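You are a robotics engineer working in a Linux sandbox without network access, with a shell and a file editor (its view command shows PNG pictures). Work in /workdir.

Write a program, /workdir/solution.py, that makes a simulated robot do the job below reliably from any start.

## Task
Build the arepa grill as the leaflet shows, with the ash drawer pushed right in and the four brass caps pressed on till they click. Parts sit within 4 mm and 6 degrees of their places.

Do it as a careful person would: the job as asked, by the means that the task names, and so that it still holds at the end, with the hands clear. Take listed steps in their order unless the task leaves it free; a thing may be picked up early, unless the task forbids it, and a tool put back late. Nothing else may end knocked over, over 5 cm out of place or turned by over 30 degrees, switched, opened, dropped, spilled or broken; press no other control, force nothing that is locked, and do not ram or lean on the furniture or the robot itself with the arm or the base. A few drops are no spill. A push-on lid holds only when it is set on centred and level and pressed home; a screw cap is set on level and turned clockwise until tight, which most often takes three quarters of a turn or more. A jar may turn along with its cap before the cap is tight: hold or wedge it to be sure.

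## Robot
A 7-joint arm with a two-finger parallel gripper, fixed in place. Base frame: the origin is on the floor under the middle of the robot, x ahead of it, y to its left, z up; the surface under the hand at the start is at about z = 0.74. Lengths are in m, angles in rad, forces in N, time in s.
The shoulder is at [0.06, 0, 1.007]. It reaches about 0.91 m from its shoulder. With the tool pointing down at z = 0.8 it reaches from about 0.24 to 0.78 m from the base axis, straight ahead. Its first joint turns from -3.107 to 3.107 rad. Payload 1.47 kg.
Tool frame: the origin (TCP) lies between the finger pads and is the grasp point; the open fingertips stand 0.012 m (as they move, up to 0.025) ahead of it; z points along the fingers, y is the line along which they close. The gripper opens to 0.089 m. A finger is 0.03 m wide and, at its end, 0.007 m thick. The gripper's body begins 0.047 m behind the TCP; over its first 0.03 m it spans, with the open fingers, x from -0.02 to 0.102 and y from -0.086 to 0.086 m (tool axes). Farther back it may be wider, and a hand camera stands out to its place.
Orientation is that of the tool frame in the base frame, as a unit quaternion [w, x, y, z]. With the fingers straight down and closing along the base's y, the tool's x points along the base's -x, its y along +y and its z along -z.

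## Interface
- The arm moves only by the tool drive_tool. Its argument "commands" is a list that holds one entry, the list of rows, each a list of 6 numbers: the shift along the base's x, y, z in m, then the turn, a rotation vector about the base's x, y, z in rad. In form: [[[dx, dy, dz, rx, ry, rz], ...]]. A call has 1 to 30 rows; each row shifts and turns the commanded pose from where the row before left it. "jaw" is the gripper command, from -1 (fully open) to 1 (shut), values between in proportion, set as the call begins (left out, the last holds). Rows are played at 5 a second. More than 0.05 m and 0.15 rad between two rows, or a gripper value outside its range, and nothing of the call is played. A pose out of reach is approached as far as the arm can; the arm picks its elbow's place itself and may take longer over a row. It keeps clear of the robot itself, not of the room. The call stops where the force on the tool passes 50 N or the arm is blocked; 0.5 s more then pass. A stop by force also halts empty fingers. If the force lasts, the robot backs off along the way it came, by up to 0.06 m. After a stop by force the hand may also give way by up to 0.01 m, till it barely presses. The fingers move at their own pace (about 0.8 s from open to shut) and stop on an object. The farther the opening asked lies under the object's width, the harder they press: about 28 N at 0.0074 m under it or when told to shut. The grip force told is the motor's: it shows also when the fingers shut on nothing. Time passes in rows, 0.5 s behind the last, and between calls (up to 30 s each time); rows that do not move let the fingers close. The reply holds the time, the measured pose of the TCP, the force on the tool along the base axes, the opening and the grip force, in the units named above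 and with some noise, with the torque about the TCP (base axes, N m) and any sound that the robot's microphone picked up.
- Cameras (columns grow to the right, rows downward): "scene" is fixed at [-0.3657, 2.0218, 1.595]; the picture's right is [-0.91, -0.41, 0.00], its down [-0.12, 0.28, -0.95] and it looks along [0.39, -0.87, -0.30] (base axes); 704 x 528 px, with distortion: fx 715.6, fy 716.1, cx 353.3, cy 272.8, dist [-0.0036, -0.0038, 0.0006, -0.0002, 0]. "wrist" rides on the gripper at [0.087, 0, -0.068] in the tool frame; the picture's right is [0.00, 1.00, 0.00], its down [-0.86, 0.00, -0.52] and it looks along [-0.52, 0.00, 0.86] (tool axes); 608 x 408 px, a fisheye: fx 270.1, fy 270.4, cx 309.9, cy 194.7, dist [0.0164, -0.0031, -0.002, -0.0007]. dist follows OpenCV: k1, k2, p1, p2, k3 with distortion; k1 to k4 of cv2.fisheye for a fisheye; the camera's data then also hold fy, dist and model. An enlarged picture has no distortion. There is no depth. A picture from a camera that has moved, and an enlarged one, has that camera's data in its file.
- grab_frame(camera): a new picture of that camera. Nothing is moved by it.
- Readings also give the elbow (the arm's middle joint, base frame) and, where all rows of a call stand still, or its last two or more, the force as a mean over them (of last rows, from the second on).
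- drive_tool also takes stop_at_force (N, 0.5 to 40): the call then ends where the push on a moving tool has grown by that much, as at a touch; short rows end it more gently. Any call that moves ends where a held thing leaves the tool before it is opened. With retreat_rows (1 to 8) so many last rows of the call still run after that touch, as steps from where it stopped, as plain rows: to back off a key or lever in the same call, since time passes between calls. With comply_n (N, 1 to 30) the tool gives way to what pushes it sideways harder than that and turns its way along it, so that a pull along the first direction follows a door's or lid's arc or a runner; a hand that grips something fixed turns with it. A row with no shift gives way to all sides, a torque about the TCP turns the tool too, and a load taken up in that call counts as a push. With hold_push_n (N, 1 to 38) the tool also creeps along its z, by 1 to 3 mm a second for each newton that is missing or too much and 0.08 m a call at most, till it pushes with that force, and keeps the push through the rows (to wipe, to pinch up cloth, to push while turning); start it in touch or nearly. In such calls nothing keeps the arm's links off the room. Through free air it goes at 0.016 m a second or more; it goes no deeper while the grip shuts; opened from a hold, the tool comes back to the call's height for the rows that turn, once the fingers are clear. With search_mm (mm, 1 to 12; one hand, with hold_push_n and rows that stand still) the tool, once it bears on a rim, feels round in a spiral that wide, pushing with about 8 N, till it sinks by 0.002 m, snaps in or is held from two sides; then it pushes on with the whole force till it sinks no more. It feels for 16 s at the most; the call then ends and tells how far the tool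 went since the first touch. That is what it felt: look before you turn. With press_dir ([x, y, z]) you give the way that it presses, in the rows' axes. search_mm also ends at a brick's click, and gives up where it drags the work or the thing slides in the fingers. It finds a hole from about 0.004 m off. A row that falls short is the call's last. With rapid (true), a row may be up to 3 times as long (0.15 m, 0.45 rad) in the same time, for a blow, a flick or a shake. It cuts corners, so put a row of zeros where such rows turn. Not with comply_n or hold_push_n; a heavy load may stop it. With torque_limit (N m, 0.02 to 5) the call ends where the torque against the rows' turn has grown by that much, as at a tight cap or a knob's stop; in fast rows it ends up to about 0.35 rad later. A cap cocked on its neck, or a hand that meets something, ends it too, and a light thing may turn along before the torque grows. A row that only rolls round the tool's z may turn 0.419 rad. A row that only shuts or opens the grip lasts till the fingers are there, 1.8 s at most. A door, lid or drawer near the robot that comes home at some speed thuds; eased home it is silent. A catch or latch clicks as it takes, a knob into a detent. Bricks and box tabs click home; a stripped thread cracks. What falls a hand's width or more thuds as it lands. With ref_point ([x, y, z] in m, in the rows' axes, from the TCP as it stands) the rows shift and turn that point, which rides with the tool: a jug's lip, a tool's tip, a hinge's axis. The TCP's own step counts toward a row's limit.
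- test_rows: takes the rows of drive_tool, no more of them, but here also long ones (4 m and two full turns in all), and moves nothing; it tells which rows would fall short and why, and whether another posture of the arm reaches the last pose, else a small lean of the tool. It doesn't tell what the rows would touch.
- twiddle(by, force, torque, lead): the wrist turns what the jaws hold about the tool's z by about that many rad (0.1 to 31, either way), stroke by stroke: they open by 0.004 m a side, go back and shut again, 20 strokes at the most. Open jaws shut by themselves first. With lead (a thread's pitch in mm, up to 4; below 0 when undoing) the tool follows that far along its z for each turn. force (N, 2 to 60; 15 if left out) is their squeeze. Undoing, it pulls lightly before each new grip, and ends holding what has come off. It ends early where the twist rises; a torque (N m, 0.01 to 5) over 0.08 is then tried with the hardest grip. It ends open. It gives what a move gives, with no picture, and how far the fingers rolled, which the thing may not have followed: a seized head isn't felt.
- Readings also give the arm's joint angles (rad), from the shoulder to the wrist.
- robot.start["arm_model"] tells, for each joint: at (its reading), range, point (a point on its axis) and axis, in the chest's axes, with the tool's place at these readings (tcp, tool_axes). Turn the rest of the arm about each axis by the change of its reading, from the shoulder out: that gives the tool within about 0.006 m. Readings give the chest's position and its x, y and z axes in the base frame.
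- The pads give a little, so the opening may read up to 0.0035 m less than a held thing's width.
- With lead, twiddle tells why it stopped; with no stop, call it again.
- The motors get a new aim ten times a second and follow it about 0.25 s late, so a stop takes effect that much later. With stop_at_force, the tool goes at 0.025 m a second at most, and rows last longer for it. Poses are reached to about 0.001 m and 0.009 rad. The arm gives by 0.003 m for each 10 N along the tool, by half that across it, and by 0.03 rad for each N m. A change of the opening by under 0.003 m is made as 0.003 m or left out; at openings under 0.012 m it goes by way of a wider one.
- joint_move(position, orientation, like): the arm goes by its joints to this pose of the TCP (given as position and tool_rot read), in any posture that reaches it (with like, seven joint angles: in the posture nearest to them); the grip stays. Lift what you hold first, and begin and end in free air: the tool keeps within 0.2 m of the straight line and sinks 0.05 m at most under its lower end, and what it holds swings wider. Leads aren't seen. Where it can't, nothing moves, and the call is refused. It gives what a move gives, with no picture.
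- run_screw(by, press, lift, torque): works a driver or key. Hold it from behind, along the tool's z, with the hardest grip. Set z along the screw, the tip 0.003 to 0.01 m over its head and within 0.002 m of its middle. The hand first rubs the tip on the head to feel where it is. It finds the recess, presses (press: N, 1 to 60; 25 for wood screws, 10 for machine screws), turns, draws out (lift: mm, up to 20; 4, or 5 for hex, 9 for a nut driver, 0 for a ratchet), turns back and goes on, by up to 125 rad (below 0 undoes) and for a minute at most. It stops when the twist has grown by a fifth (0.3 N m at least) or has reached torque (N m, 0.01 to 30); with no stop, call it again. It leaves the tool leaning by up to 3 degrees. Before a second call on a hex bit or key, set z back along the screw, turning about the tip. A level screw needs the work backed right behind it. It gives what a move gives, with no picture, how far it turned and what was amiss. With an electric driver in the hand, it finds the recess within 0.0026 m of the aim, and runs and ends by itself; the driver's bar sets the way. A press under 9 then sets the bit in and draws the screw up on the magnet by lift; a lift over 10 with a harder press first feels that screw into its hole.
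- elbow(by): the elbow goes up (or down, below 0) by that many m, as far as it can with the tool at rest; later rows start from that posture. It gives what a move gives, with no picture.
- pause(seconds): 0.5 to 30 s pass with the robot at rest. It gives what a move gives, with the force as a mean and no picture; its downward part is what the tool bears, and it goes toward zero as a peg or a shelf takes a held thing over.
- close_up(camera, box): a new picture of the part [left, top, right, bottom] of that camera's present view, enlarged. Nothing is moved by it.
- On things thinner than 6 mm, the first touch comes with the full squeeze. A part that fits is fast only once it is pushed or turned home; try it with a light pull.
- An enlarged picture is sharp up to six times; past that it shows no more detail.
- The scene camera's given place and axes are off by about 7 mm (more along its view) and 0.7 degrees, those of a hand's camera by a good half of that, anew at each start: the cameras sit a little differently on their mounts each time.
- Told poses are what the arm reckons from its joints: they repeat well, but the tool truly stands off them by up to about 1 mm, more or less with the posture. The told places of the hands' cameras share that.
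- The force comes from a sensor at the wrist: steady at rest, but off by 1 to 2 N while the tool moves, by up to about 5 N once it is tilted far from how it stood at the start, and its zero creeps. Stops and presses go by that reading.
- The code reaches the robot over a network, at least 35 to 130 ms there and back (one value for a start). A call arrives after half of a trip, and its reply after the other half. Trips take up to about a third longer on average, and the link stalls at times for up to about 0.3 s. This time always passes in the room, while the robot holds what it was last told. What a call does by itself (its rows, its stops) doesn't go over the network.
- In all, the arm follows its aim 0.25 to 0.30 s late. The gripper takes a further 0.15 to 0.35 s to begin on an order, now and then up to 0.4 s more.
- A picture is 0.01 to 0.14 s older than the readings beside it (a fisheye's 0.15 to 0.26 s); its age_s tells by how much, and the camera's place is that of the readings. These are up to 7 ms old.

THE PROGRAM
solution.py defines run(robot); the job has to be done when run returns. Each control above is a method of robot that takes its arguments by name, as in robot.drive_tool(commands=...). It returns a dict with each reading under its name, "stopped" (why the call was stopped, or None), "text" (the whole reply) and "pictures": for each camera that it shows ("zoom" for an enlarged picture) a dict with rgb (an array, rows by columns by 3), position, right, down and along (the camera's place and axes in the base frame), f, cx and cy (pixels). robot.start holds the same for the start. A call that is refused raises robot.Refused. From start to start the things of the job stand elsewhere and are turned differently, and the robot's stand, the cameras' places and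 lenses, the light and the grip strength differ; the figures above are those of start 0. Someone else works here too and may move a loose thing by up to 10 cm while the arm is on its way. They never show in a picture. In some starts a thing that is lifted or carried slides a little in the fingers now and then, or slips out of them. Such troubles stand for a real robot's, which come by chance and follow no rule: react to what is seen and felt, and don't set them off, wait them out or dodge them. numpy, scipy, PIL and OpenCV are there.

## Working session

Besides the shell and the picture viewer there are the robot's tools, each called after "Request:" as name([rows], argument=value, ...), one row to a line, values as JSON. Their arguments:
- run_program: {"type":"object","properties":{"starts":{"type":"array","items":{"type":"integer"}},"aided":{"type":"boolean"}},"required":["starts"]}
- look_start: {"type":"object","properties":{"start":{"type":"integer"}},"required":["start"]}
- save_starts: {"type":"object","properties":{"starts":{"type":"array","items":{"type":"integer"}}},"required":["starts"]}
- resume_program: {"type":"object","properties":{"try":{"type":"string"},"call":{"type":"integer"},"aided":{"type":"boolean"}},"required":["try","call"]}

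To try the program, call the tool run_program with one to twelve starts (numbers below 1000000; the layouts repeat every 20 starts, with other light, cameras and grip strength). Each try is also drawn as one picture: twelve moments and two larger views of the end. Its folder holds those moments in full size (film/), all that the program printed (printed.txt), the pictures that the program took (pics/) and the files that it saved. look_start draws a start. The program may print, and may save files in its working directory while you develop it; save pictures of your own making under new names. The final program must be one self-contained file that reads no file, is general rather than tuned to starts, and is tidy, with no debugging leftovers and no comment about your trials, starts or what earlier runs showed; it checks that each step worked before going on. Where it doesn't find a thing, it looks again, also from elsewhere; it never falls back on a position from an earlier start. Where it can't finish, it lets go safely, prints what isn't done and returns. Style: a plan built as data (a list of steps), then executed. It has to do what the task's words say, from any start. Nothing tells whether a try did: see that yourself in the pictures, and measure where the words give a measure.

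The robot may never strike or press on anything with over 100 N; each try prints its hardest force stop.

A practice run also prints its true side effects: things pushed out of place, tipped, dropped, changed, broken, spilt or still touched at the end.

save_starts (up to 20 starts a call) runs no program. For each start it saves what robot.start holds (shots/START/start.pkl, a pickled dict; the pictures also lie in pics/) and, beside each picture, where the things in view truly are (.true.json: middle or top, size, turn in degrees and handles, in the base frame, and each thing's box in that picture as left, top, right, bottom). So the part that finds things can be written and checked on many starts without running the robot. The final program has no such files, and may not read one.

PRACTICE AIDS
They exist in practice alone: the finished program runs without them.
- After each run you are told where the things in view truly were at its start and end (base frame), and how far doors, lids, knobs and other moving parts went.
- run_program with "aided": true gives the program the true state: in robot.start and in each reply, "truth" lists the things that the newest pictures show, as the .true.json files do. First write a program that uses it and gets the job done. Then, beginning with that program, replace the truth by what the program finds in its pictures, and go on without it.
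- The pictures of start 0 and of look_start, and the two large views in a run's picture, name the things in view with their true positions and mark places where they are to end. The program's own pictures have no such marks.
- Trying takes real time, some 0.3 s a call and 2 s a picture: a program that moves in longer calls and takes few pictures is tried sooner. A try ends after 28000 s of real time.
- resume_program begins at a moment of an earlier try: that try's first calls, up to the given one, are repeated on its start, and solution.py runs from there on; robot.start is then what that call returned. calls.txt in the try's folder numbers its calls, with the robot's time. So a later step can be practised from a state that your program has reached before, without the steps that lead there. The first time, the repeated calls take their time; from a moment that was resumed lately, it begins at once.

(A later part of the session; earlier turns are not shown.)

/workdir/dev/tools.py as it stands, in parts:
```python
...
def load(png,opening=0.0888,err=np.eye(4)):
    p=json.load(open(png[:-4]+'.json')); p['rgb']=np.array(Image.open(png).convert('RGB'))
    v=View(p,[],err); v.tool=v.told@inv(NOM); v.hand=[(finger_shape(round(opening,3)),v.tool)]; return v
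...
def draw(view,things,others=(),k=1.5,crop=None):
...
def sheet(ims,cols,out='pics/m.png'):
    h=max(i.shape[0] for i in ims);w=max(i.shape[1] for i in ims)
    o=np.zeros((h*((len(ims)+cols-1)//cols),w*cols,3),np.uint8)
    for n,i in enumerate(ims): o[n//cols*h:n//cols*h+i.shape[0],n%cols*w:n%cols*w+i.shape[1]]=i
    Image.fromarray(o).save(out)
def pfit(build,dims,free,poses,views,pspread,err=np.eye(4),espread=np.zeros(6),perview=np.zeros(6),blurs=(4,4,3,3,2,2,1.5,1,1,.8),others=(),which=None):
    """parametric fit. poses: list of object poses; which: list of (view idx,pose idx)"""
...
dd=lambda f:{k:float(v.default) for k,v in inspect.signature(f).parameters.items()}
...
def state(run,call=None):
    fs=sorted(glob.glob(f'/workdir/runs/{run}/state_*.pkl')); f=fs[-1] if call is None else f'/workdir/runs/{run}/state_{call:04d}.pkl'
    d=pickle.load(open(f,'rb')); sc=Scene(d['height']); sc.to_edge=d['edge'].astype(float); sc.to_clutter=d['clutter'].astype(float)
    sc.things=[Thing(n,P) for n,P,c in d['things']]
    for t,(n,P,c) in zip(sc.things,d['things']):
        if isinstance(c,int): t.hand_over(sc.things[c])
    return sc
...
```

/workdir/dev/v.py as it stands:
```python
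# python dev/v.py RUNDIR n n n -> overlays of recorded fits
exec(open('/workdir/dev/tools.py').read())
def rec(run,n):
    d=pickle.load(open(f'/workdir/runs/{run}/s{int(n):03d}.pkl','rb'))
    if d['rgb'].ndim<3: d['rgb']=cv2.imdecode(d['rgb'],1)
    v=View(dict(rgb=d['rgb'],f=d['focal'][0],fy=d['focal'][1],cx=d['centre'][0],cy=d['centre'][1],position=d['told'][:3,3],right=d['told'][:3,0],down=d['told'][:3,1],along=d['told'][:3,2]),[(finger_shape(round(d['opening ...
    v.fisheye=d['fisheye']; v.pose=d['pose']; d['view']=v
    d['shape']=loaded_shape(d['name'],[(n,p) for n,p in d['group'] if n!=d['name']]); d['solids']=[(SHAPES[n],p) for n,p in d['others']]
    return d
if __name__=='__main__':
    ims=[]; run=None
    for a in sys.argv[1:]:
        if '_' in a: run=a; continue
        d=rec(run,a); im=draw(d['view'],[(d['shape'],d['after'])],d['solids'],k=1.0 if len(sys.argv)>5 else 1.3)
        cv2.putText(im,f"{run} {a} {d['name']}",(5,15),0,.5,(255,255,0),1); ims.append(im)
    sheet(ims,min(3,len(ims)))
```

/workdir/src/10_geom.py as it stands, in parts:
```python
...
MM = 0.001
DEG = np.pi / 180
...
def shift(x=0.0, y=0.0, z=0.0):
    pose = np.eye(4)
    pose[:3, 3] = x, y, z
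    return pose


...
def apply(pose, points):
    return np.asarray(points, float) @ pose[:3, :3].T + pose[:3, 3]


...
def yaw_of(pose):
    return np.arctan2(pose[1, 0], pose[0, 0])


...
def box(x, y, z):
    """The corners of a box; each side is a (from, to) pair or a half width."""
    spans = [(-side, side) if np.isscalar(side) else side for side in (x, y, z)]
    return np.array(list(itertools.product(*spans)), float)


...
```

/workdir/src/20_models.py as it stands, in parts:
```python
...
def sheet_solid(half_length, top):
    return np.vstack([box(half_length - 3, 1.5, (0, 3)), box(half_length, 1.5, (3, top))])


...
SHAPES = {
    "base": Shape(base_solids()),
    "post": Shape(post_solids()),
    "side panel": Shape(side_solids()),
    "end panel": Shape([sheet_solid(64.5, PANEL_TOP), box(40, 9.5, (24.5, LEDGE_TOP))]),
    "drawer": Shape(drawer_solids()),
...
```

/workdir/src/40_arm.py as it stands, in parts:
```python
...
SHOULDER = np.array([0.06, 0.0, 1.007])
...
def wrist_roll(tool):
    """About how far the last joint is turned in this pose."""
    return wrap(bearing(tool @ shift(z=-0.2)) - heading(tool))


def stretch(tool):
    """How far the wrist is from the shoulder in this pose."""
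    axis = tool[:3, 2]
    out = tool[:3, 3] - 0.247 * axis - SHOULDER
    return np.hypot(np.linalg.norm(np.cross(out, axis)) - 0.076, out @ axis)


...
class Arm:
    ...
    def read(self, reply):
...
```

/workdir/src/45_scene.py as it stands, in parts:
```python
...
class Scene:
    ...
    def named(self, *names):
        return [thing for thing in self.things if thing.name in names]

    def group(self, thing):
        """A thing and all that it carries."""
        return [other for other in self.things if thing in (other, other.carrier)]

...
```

View /workdir/runs/015_start27/film.png

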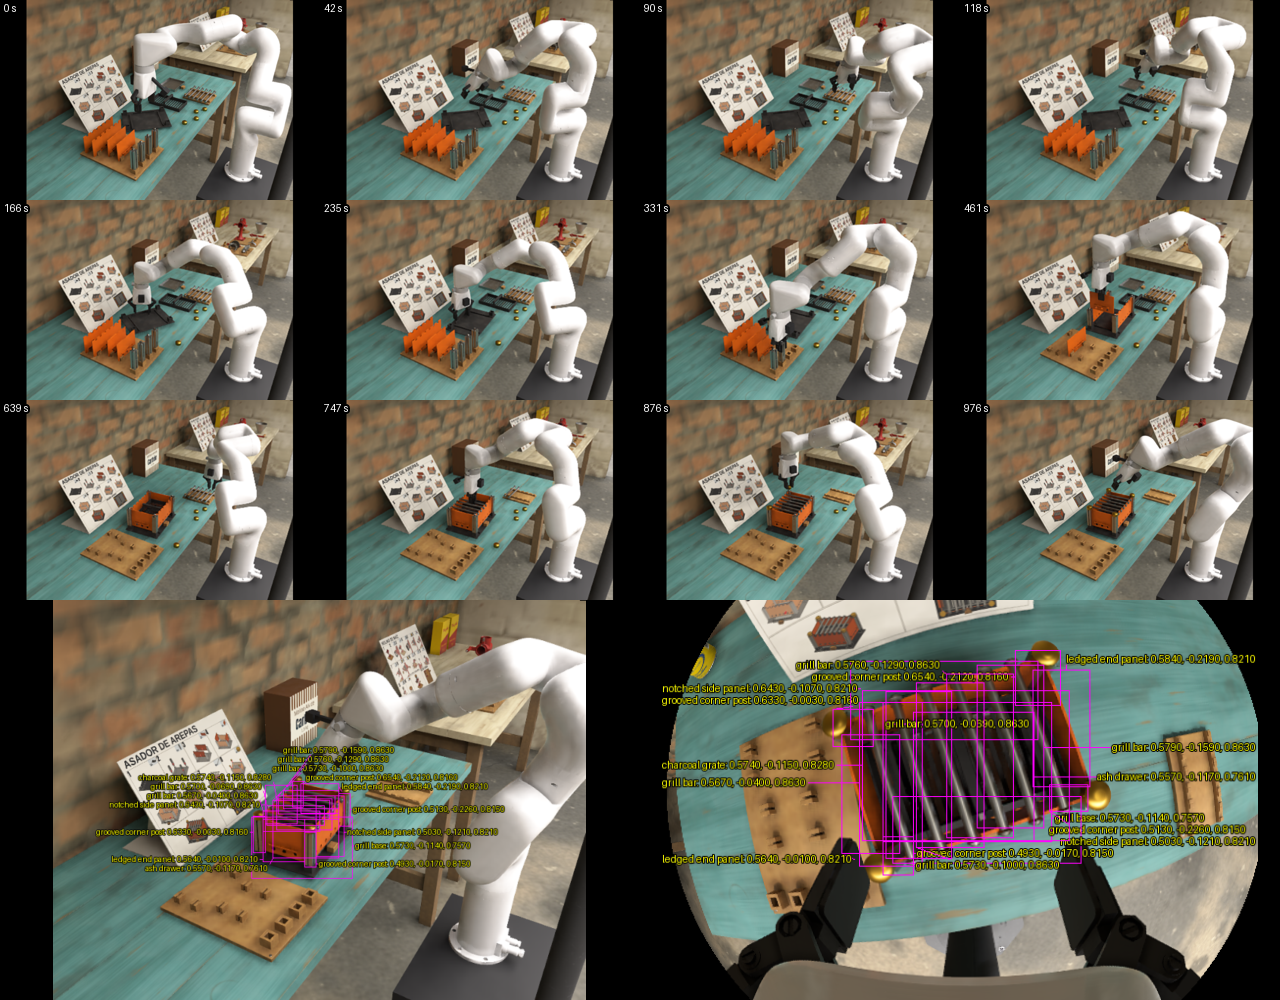

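```bash
cd /workdir && python dev/v.py 015_start22 70 74 015_start36 79 015_start29 44 47 015_start32 69
```

```text
(no output)
```

View /workdir/pics/m.png

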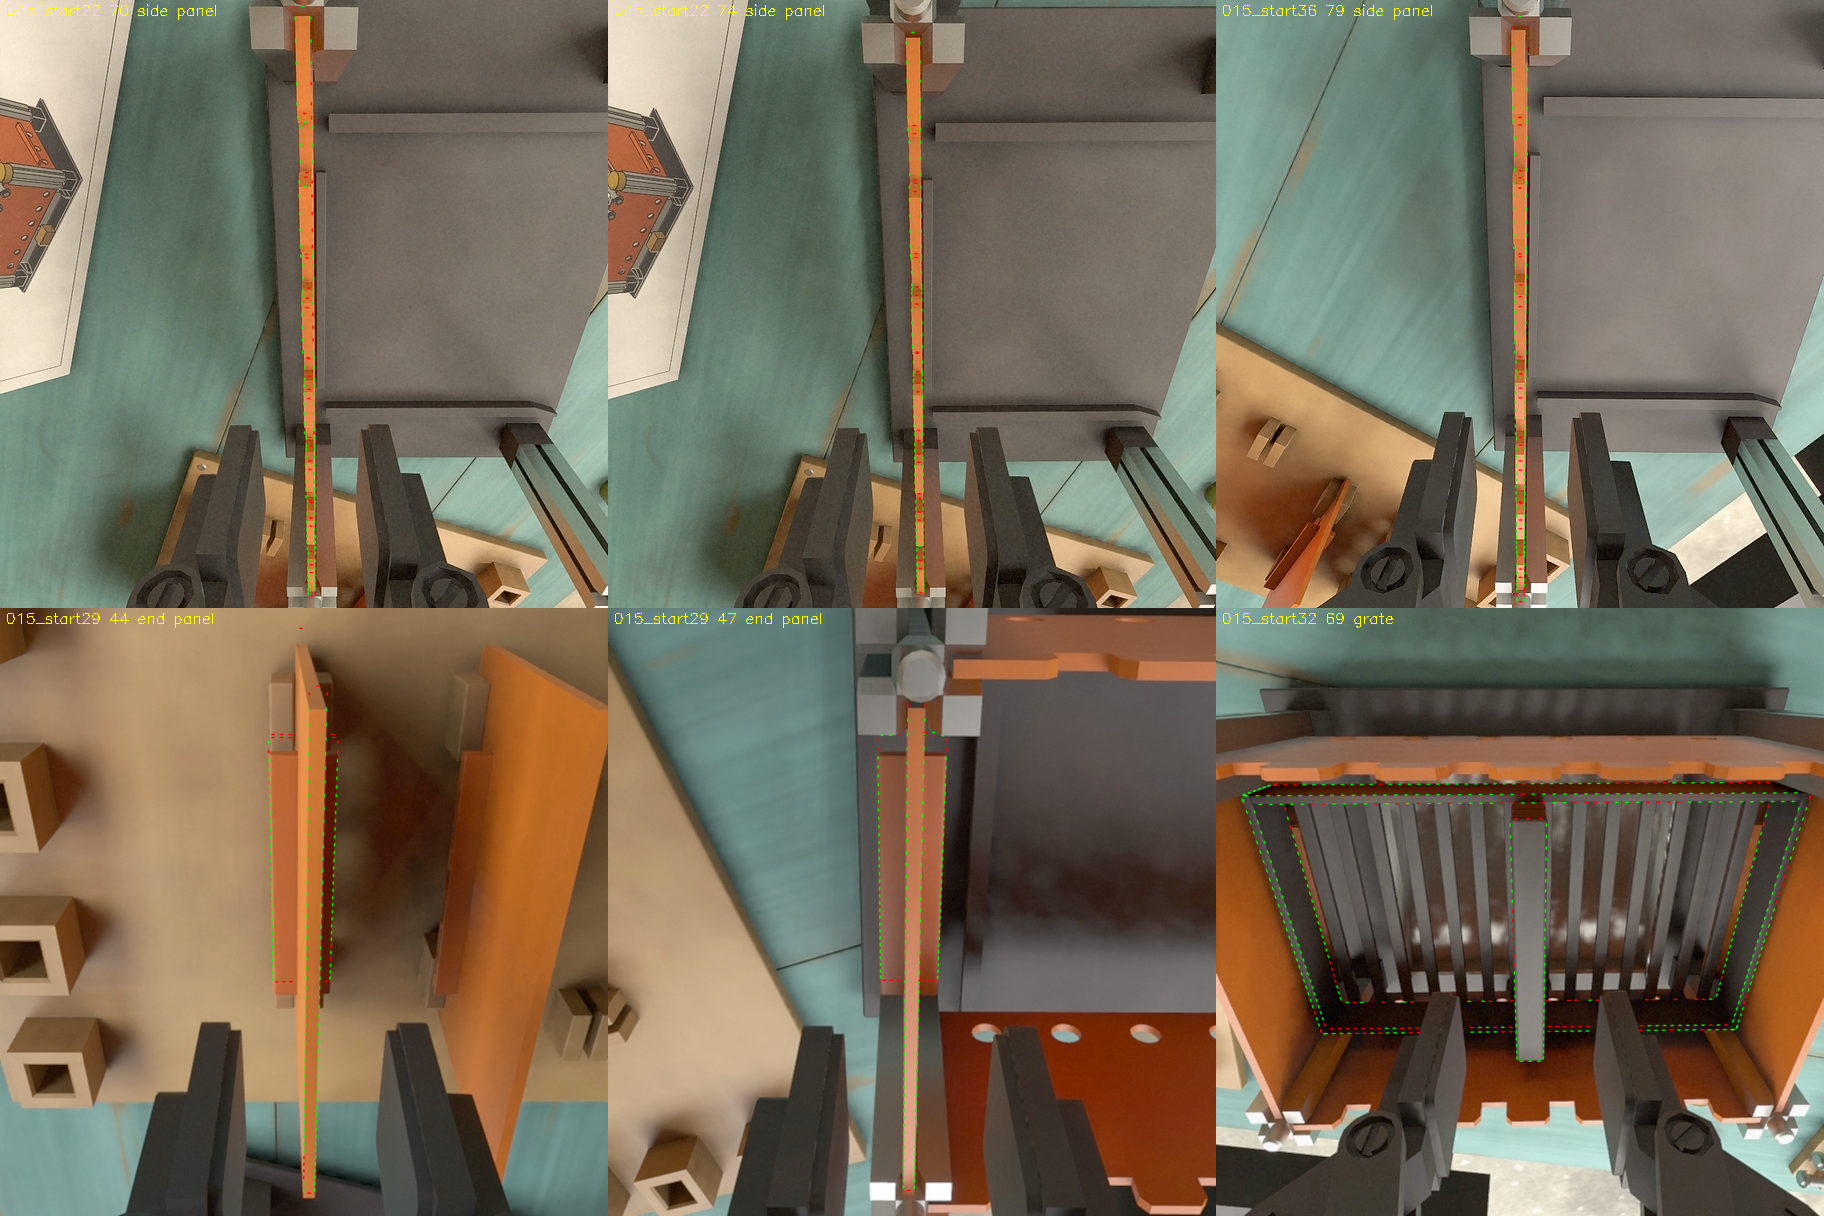

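```bash
cd /workdir && cat > /tmp/q.py <<'E'
__name__='x'
exec(open('/workdir/dev/v.py').read())
ims=[]
for run,n in (('015_start29',44),('015_start29',38),('015_start29',52)):
    d=rec(run,n); S=[(SHAPES[a],p) for a,p in d['others'] if a=='end panel']
    print(d['name'],len(S))
    ims.append(draw(d['view'],S,[(SHAPES[a],p) for a,p in d['others'] if a!='end panel']+[(d['shape'],d['after'])],k=1.0))
for run in ('015_start29','015_start22'):
  for n in range(2,7):
    d=rec(run,n)
    if d['name']=='rack':
        S=[(SHAPES[a],d['after']@p) for a,p in d['group']]
        ims.append(draw(d['view'],S,k=1.0))
sheet([ims[0],ims[1],ims[2],ims[4],ims[6]],3)
E
python /tmp/q.py
```

```text
end panel 1
base 2
end panel 1Traceback (most recent call last):
  File "/tmp/q.py", line 14, in <module>
    sheet([ims[0],ims[1],ims[2],ims[4],ims[6]],3)
                                       ~~~^^^
IndexError: list index out of range
```

View /workdir/pics/m.png

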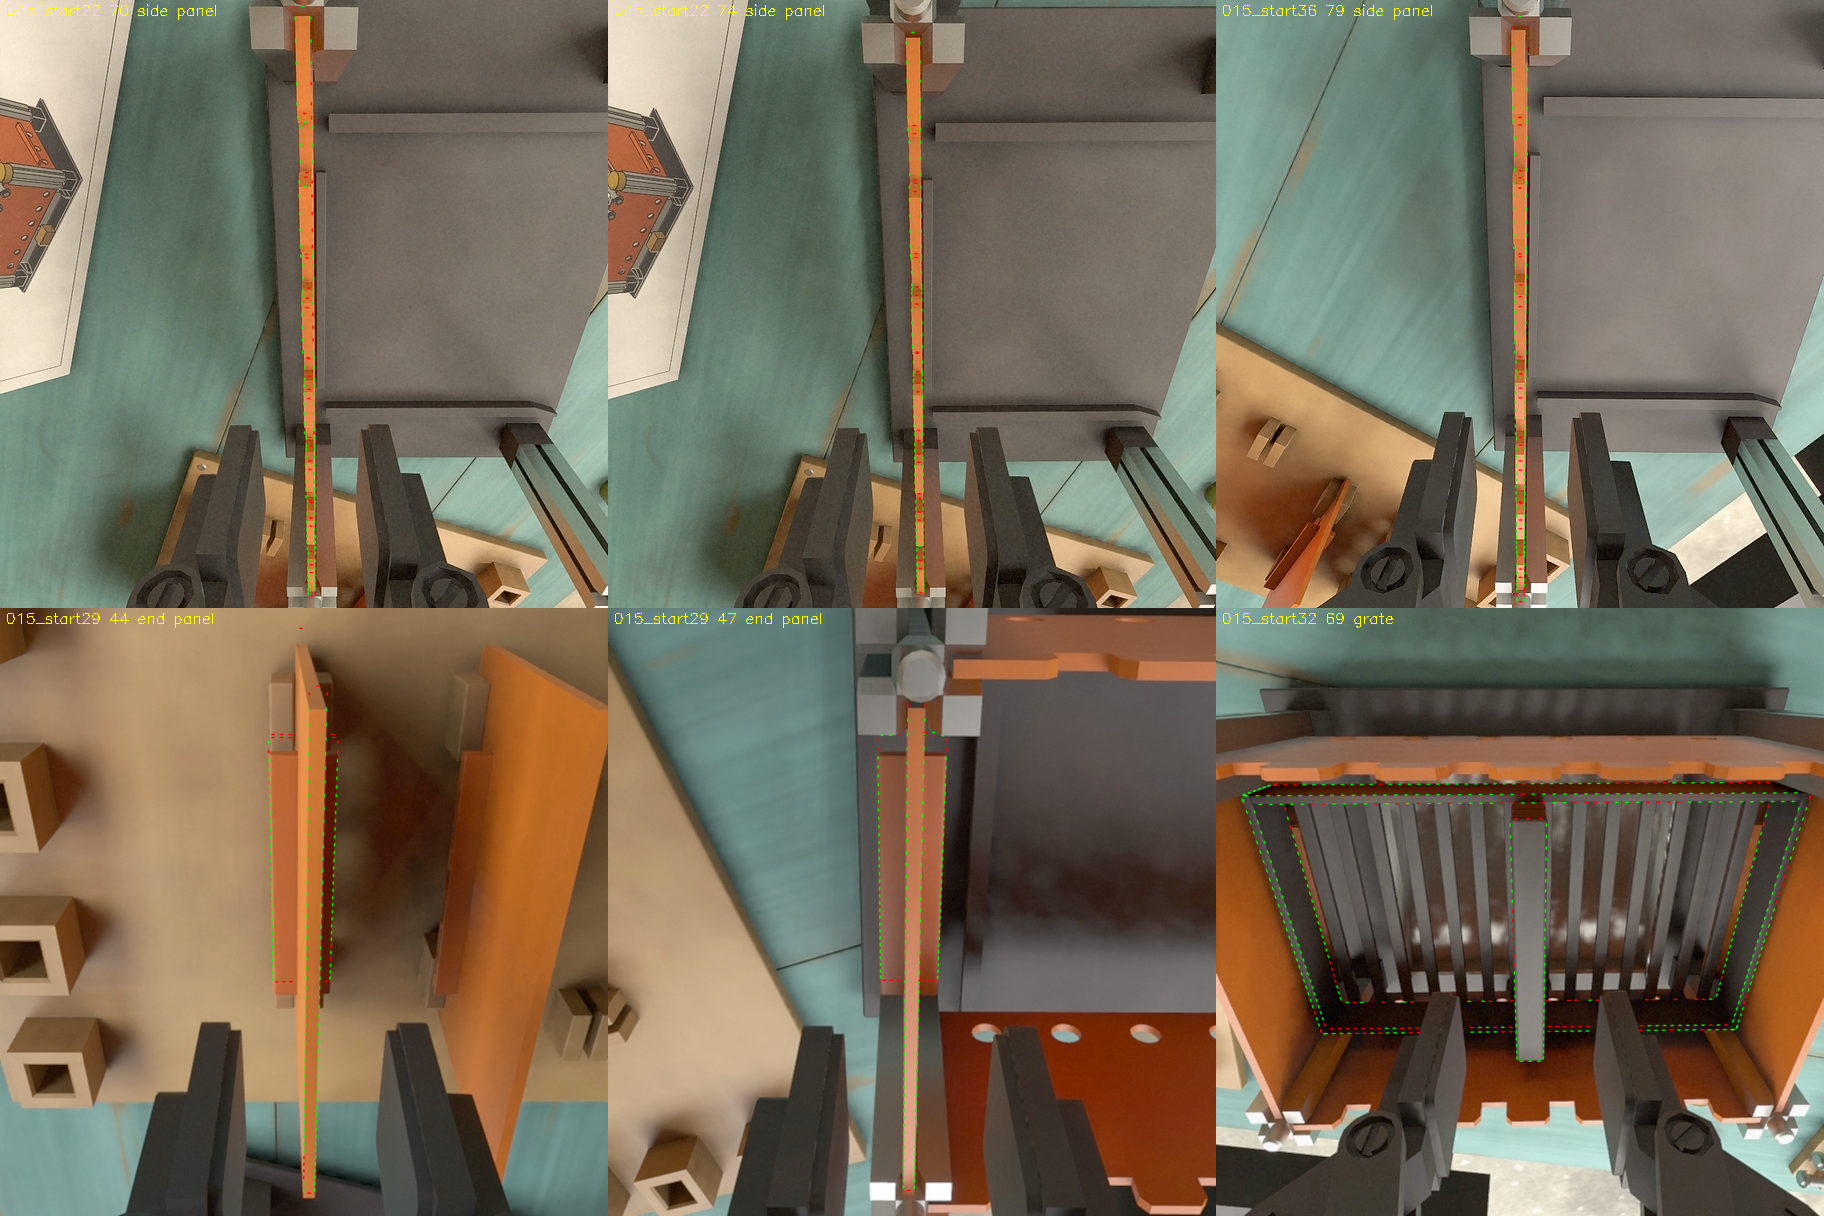

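```bash
cd /workdir && sed -i 's/^sheet.*/sheet([ims[0],ims[2],ims[3]],3)/' /tmp/q.py && python /tmp/q.py
```

```text
end panel 1
base 2
end panel 1
```

View /workdir/pics/m.png

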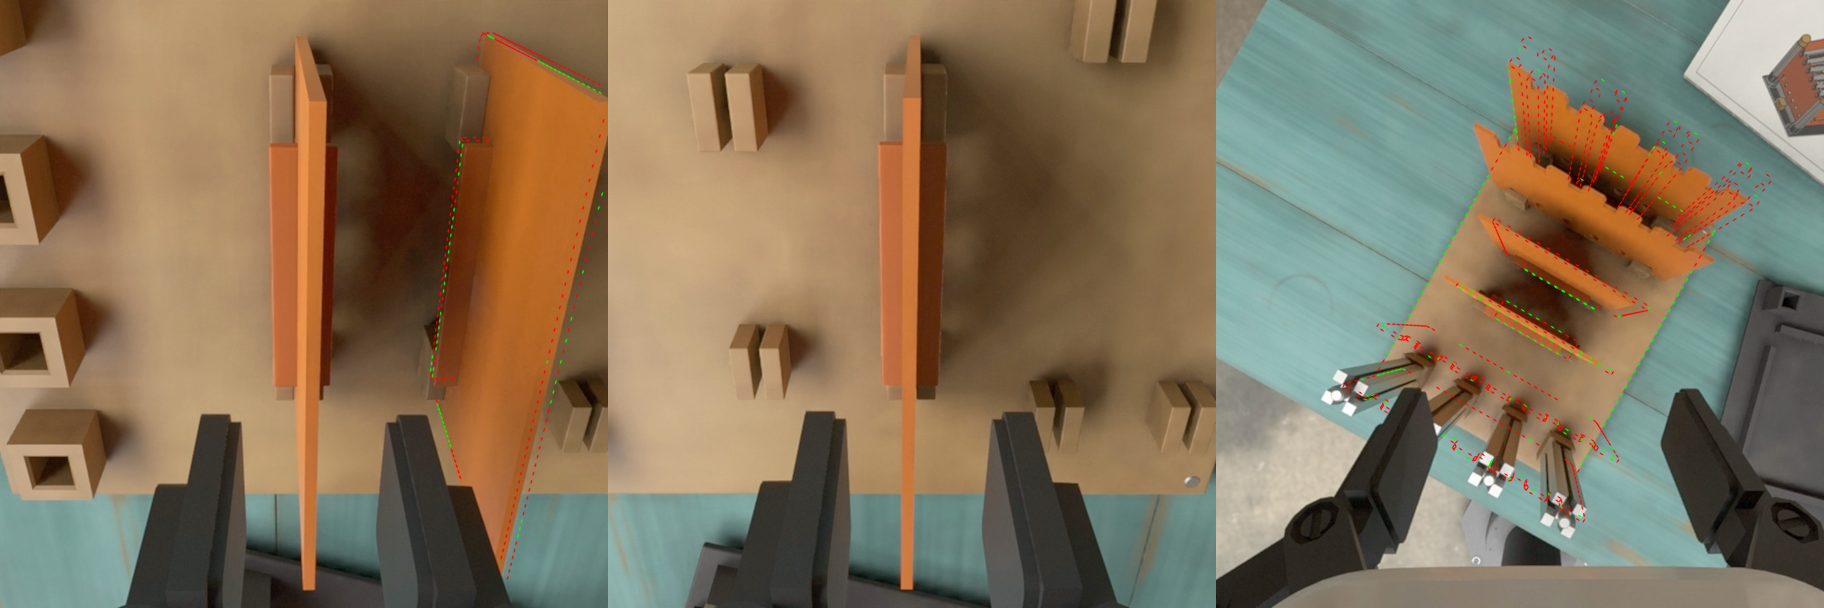

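```bash
cd /workdir && cat > /tmp/q.py <<'E'
__name__='x'
exec(open('/workdir/dev/v.py').read())
import re
def build(top=32.,bot=29.,half=40.,w=9.5,L=64.5): return [sheet_solid(L,94),box(half,w,(bot,top))]
for run in ('015_start22','015_start27','015_start29','015_start32','015_start36','015_start21'):
    L=open(f'/workdir/runs/{run}/printed.txt').read().splitlines()
    ns=[int(re.match(r'\s*s(\d+)',L[i+1]).group(1)) for i,l in enumerate(L) if 'take end panel' in l][:2]
    for n in ns:
        d=rec(run,n); v=d['view']; v.told=v.pose
        pfit(build,dd(build),['top','half','w'],[d['before']],[v],np.r_[1.5*MM,2*MM,.3*MM,1*DEG,.1*DEG,.5*DEG],others=d['solids'],blurs=(4,4,3,3,2,1.5,1,1))
E
python /tmp/q.py | grep -v pose
```

```text
top=31.97(0.27) half=39.82(0.08) w=9.13(0.02) | rms 0.49 w 0.73 n 184
top=29.22(0.44) half=41.47(0.16) w=9.66(0.03) | rms 0.52 w 0.55 n 185
top=29.98(0.25) half=40.61(0.08) w=9.26(0.02) | rms 0.24 w 0.85 n 182
top=29.38(0.44) half=41.33(0.17) w=9.54(0.03) | rms 0.49 w 0.65 n 185
top=31.75(0.26) half=39.86(0.09) w=9.10(0.02) | rms 0.25 w 0.85 n 181
top=31.39(0.67) half=42.02(0.42) w=9.38(0.04) | rms 0.23 w 0.91 n 169
top=30.48(0.27) half=39.69(0.08) w=9.45(0.02) | rms 0.24 w 0.88 n 182
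top=32.15(0.31) half=39.81(0.11) w=9.30(0.03) | rms 0.71 w 0.53 n 187
top=31.77(0.27) half=39.95(0.09) w=9.13(0.02) | rms 0.29 w 0.81 n 184
top=29.67(0.44) half=41.07(0.16) w=9.62(0.03) | rms 0.75 w 0.39 n 187
top=31.61(0.24) half=40.01(0.08) w=9.49(0.03) | rms 0.36 w 0.78 n 186
top=29.37(0.48) half=41.35(0.19) w=9.80(0.04) | rms 0.47 w 0.54 n 185
```

```bash
cd /workdir && cat > /tmp/q.py <<'E'
exec(open('/workdir/dev/tools.py').read())
import re,os
def calls(run):
    out={}
    for b in open(f'/workdir/runs/{run}/texts.txt').read().split('\n--'):
        L=b.lstrip('-').splitlines(); d=dict(l.split(': ',1) for l in L[1:] if ': ' in l); d['head']=L[0]
        if 'tool_rot' in d:
            q=eval(d['tool_rot']); T=shift(*eval(d['position'])); T[:3,:3]=Rotation.from_quat(q[1:]+q[:1]).as_matrix(); d['T']=T; d['J']=np.array(eval(d['joint angles']))
        out[int(L[0].split()[0])]=d
    return out
for r in sorted(glob.glob('/workdir/runs/01[345]_*')):
    run=os.path.basename(r); P=open(r+'/printed.txt').read()
    m=re.search(r'== drawer 1 of 1 c(\d+)',P); e=re.search(r'== (pushing|grate).* c(\d+) ',P)
    if not m: continue
    C=calls(run); a=int(m.group(1)); b=int(e.group(2)) if e else max(C)
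    n=min((n for n in range(a,b) if 'T' in C[n]),key=lambda n:C[n]['T'][0,3]); d=C[n]; T=d['T']; w=apply(T,[0,0,-.247])-SHOULDER
    sc=state(run); B=sc.named('base')[0].pose
    print(run,'base',(B[:2,3]*1e3).round(),round(yaw_of(B)/DEG),'tcp',(T[:3,3]*1e3).round(),'wrist r %.3f z %.3f'%(np.hypot(*w[:2]),w[2]),'str %.3f'%stretch(T),'roll %.0f'%(wrist_roll(T)/DEG),(d['J']/DEG).round(),'OK' if e else 'FAIL')
d=pickle.load(open('/workdir/shots/0/start.pkl','rb')); print(d['arm_model'])
E
python /tmp/q.py; sed -n '/^def calls/,/return out/p' /tmp/q.py >> dev/tools.py
```

```text
013_start24 base [553. -27.] -65 tcp [ 314. -139.  813.] wrist r 0.254 z 0.041 str 0.182 roll 115 [ -9. -25. -32. 172.   8.  23. 109.] OK
014_start23 base [544. -23.] -65 tcp [ 307. -133.  814.] wrist r 0.243 z 0.042 str 0.171 roll 115 [-78. -34.  49. 169.  64.  45.  71.] OK
014_start25 base [574. -76.] -77 tcp [ 316. -135.  813.] wrist r 0.234 z 0.040 str 0.161 roll 130 [-13. -27. -24. 175.   9.  17. 123.] OK
014_start26 base [504.  34.] -25 tcp [ 396. -200.  812.] wrist r 0.406 z 0.039 str 0.333 roll 76 [  2.   6. -40. 140.  32.  44.  53.] OK
014_start27 base [ 571. -130.] -86 tcp [ 347. -240.  961.] wrist r 0.304 z 0.191 str 0.286 roll 0 [-32. -30.  -8. 151.  -7.  43.   5.] FAIL
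014_start30 base [534.  70.] -110 tcp [287. 162. 813.] wrist r 0.244 z 0.042 str 0.171 roll -112 [-110.   28.  147.  170.  -54.   38.  -75.] OK
014_start31 base [585.  21.] -62 tcp [353. -97. 813.] wrist r 0.259 z 0.040 str 0.186 roll 125 [-44. -20.  25. 167.  53.  27.  87.] OK
015_start20 base [583.  14.] -105 tcp [331.  83. 905.] wrist r 0.226 z 0.134 str 0.191 roll -140 [ 122.  118. -122.  162.   76.  110.  160.] FAIL
015_start21 base [591. -74.] -76 tcp [ 339. -138.  812.] wrist r 0.256 z 0.040 str 0.184 roll 131 [ 12. -28. -58. 170. -29.  17. 149.] OK
015_start22 base [568. -80.] -68 tcp [ 314. -220.  959.] wrist r 0.307 z 0.197 str 0.298 roll -0 [ -9. -36. -28. 148. -20.  59.  17.] OK
015_start27 base [ 573. -115.] -85 tcp [ 313. -138.  815.] wrist r 0.231 z 0.043 str 0.159 roll 138 [  24.  -76.  -82.  169.  -81.   61. -172.] OK
015_start29 base [584.  18.] -109 tcp [ 407. -126.  960.] wrist r 0.303 z 0.191 str 0.286 roll -1 [ 27. -41. -43. 149. -37.  53.  28.] FAIL
015_start32 base [581. -90.] -78 tcp [ 314. -218.  960.] wrist r 0.306 z 0.198 str 0.298 roll -0 [-34. -32.  -6. 149.  -4.  56.   3.] OK
015_start33 base [581. -29.] -72 tcp [ 329. -109.  850.] wrist r 0.239 z 0.078 str 0.176 roll 131 [-171.   45.  129.  171.  -35.   34.  155.] FAIL
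015_start35 base [594.  72.] -112 tcp [350. 167. 814.] wrist r 0.291 z 0.042 str 0.218 roll -120 [ -16.  -23.   60.  165.   11.   19. -126.] OK
015_start36 base [467. -32.] -54 tcp [ 253. -183.  814.] wrist r 0.259 z 0.042 str 0.188 roll 88 [-77. -25.  26. 168.  45.  43.  57.] OK
015_start38 base [592. -29.] -68 tcp [ 339.  340. 1072.] wrist r 0.439 z 0.311 str 0.479 roll 0 [ 55.  -8.  -4. 108.  -1.  80.   1.] OK
{'at': [0.73793, 0.03735, 0.03002, 1.66958, -0.0014, 1.43449, -2.37365], 'range': [[-3.05433, 3.05433], [-2.02458, 2.05949], [-3.05433, 3.05433], [-0.05236, 3.15905], [-3.05433, 3.05433], [-1.65806, 3.10669], [-3.05433, 3.05433]], 'point': [[0.06, 0.0, 0.0], [0.06, 0.0, 0.0], [0.0681, 0.0074, 0.2928], [0.1058, 0.0438, 0.2908], [0.3575, 0.2868, 0.3211], [0.3575, 0.2868, 0.3211], [0.4122, 0.3396, 0.2241]], 'axis': [[0.0, 0.0, 1.0], [-0.6727, 0.7399, 0.0], [0.0276, 0.0251, 0.9993], [-0.6946, 0.7194, 0.0011], [0.7126, 0.6883, -0.1358], [-0.6948, 0.7192, -0.0003], [0.0003, -0.0002, -1.0]], 'slides': [False, False, False, False, False, False, False], 'tcp': [0.4123, 0.3396, 0.0743], 'tool_axes': [[-1.0, -0.0002, -0.0003], [-0.0002, 1.0, -0.0002], [0.0003, -0.0002, -1.0]]}
```

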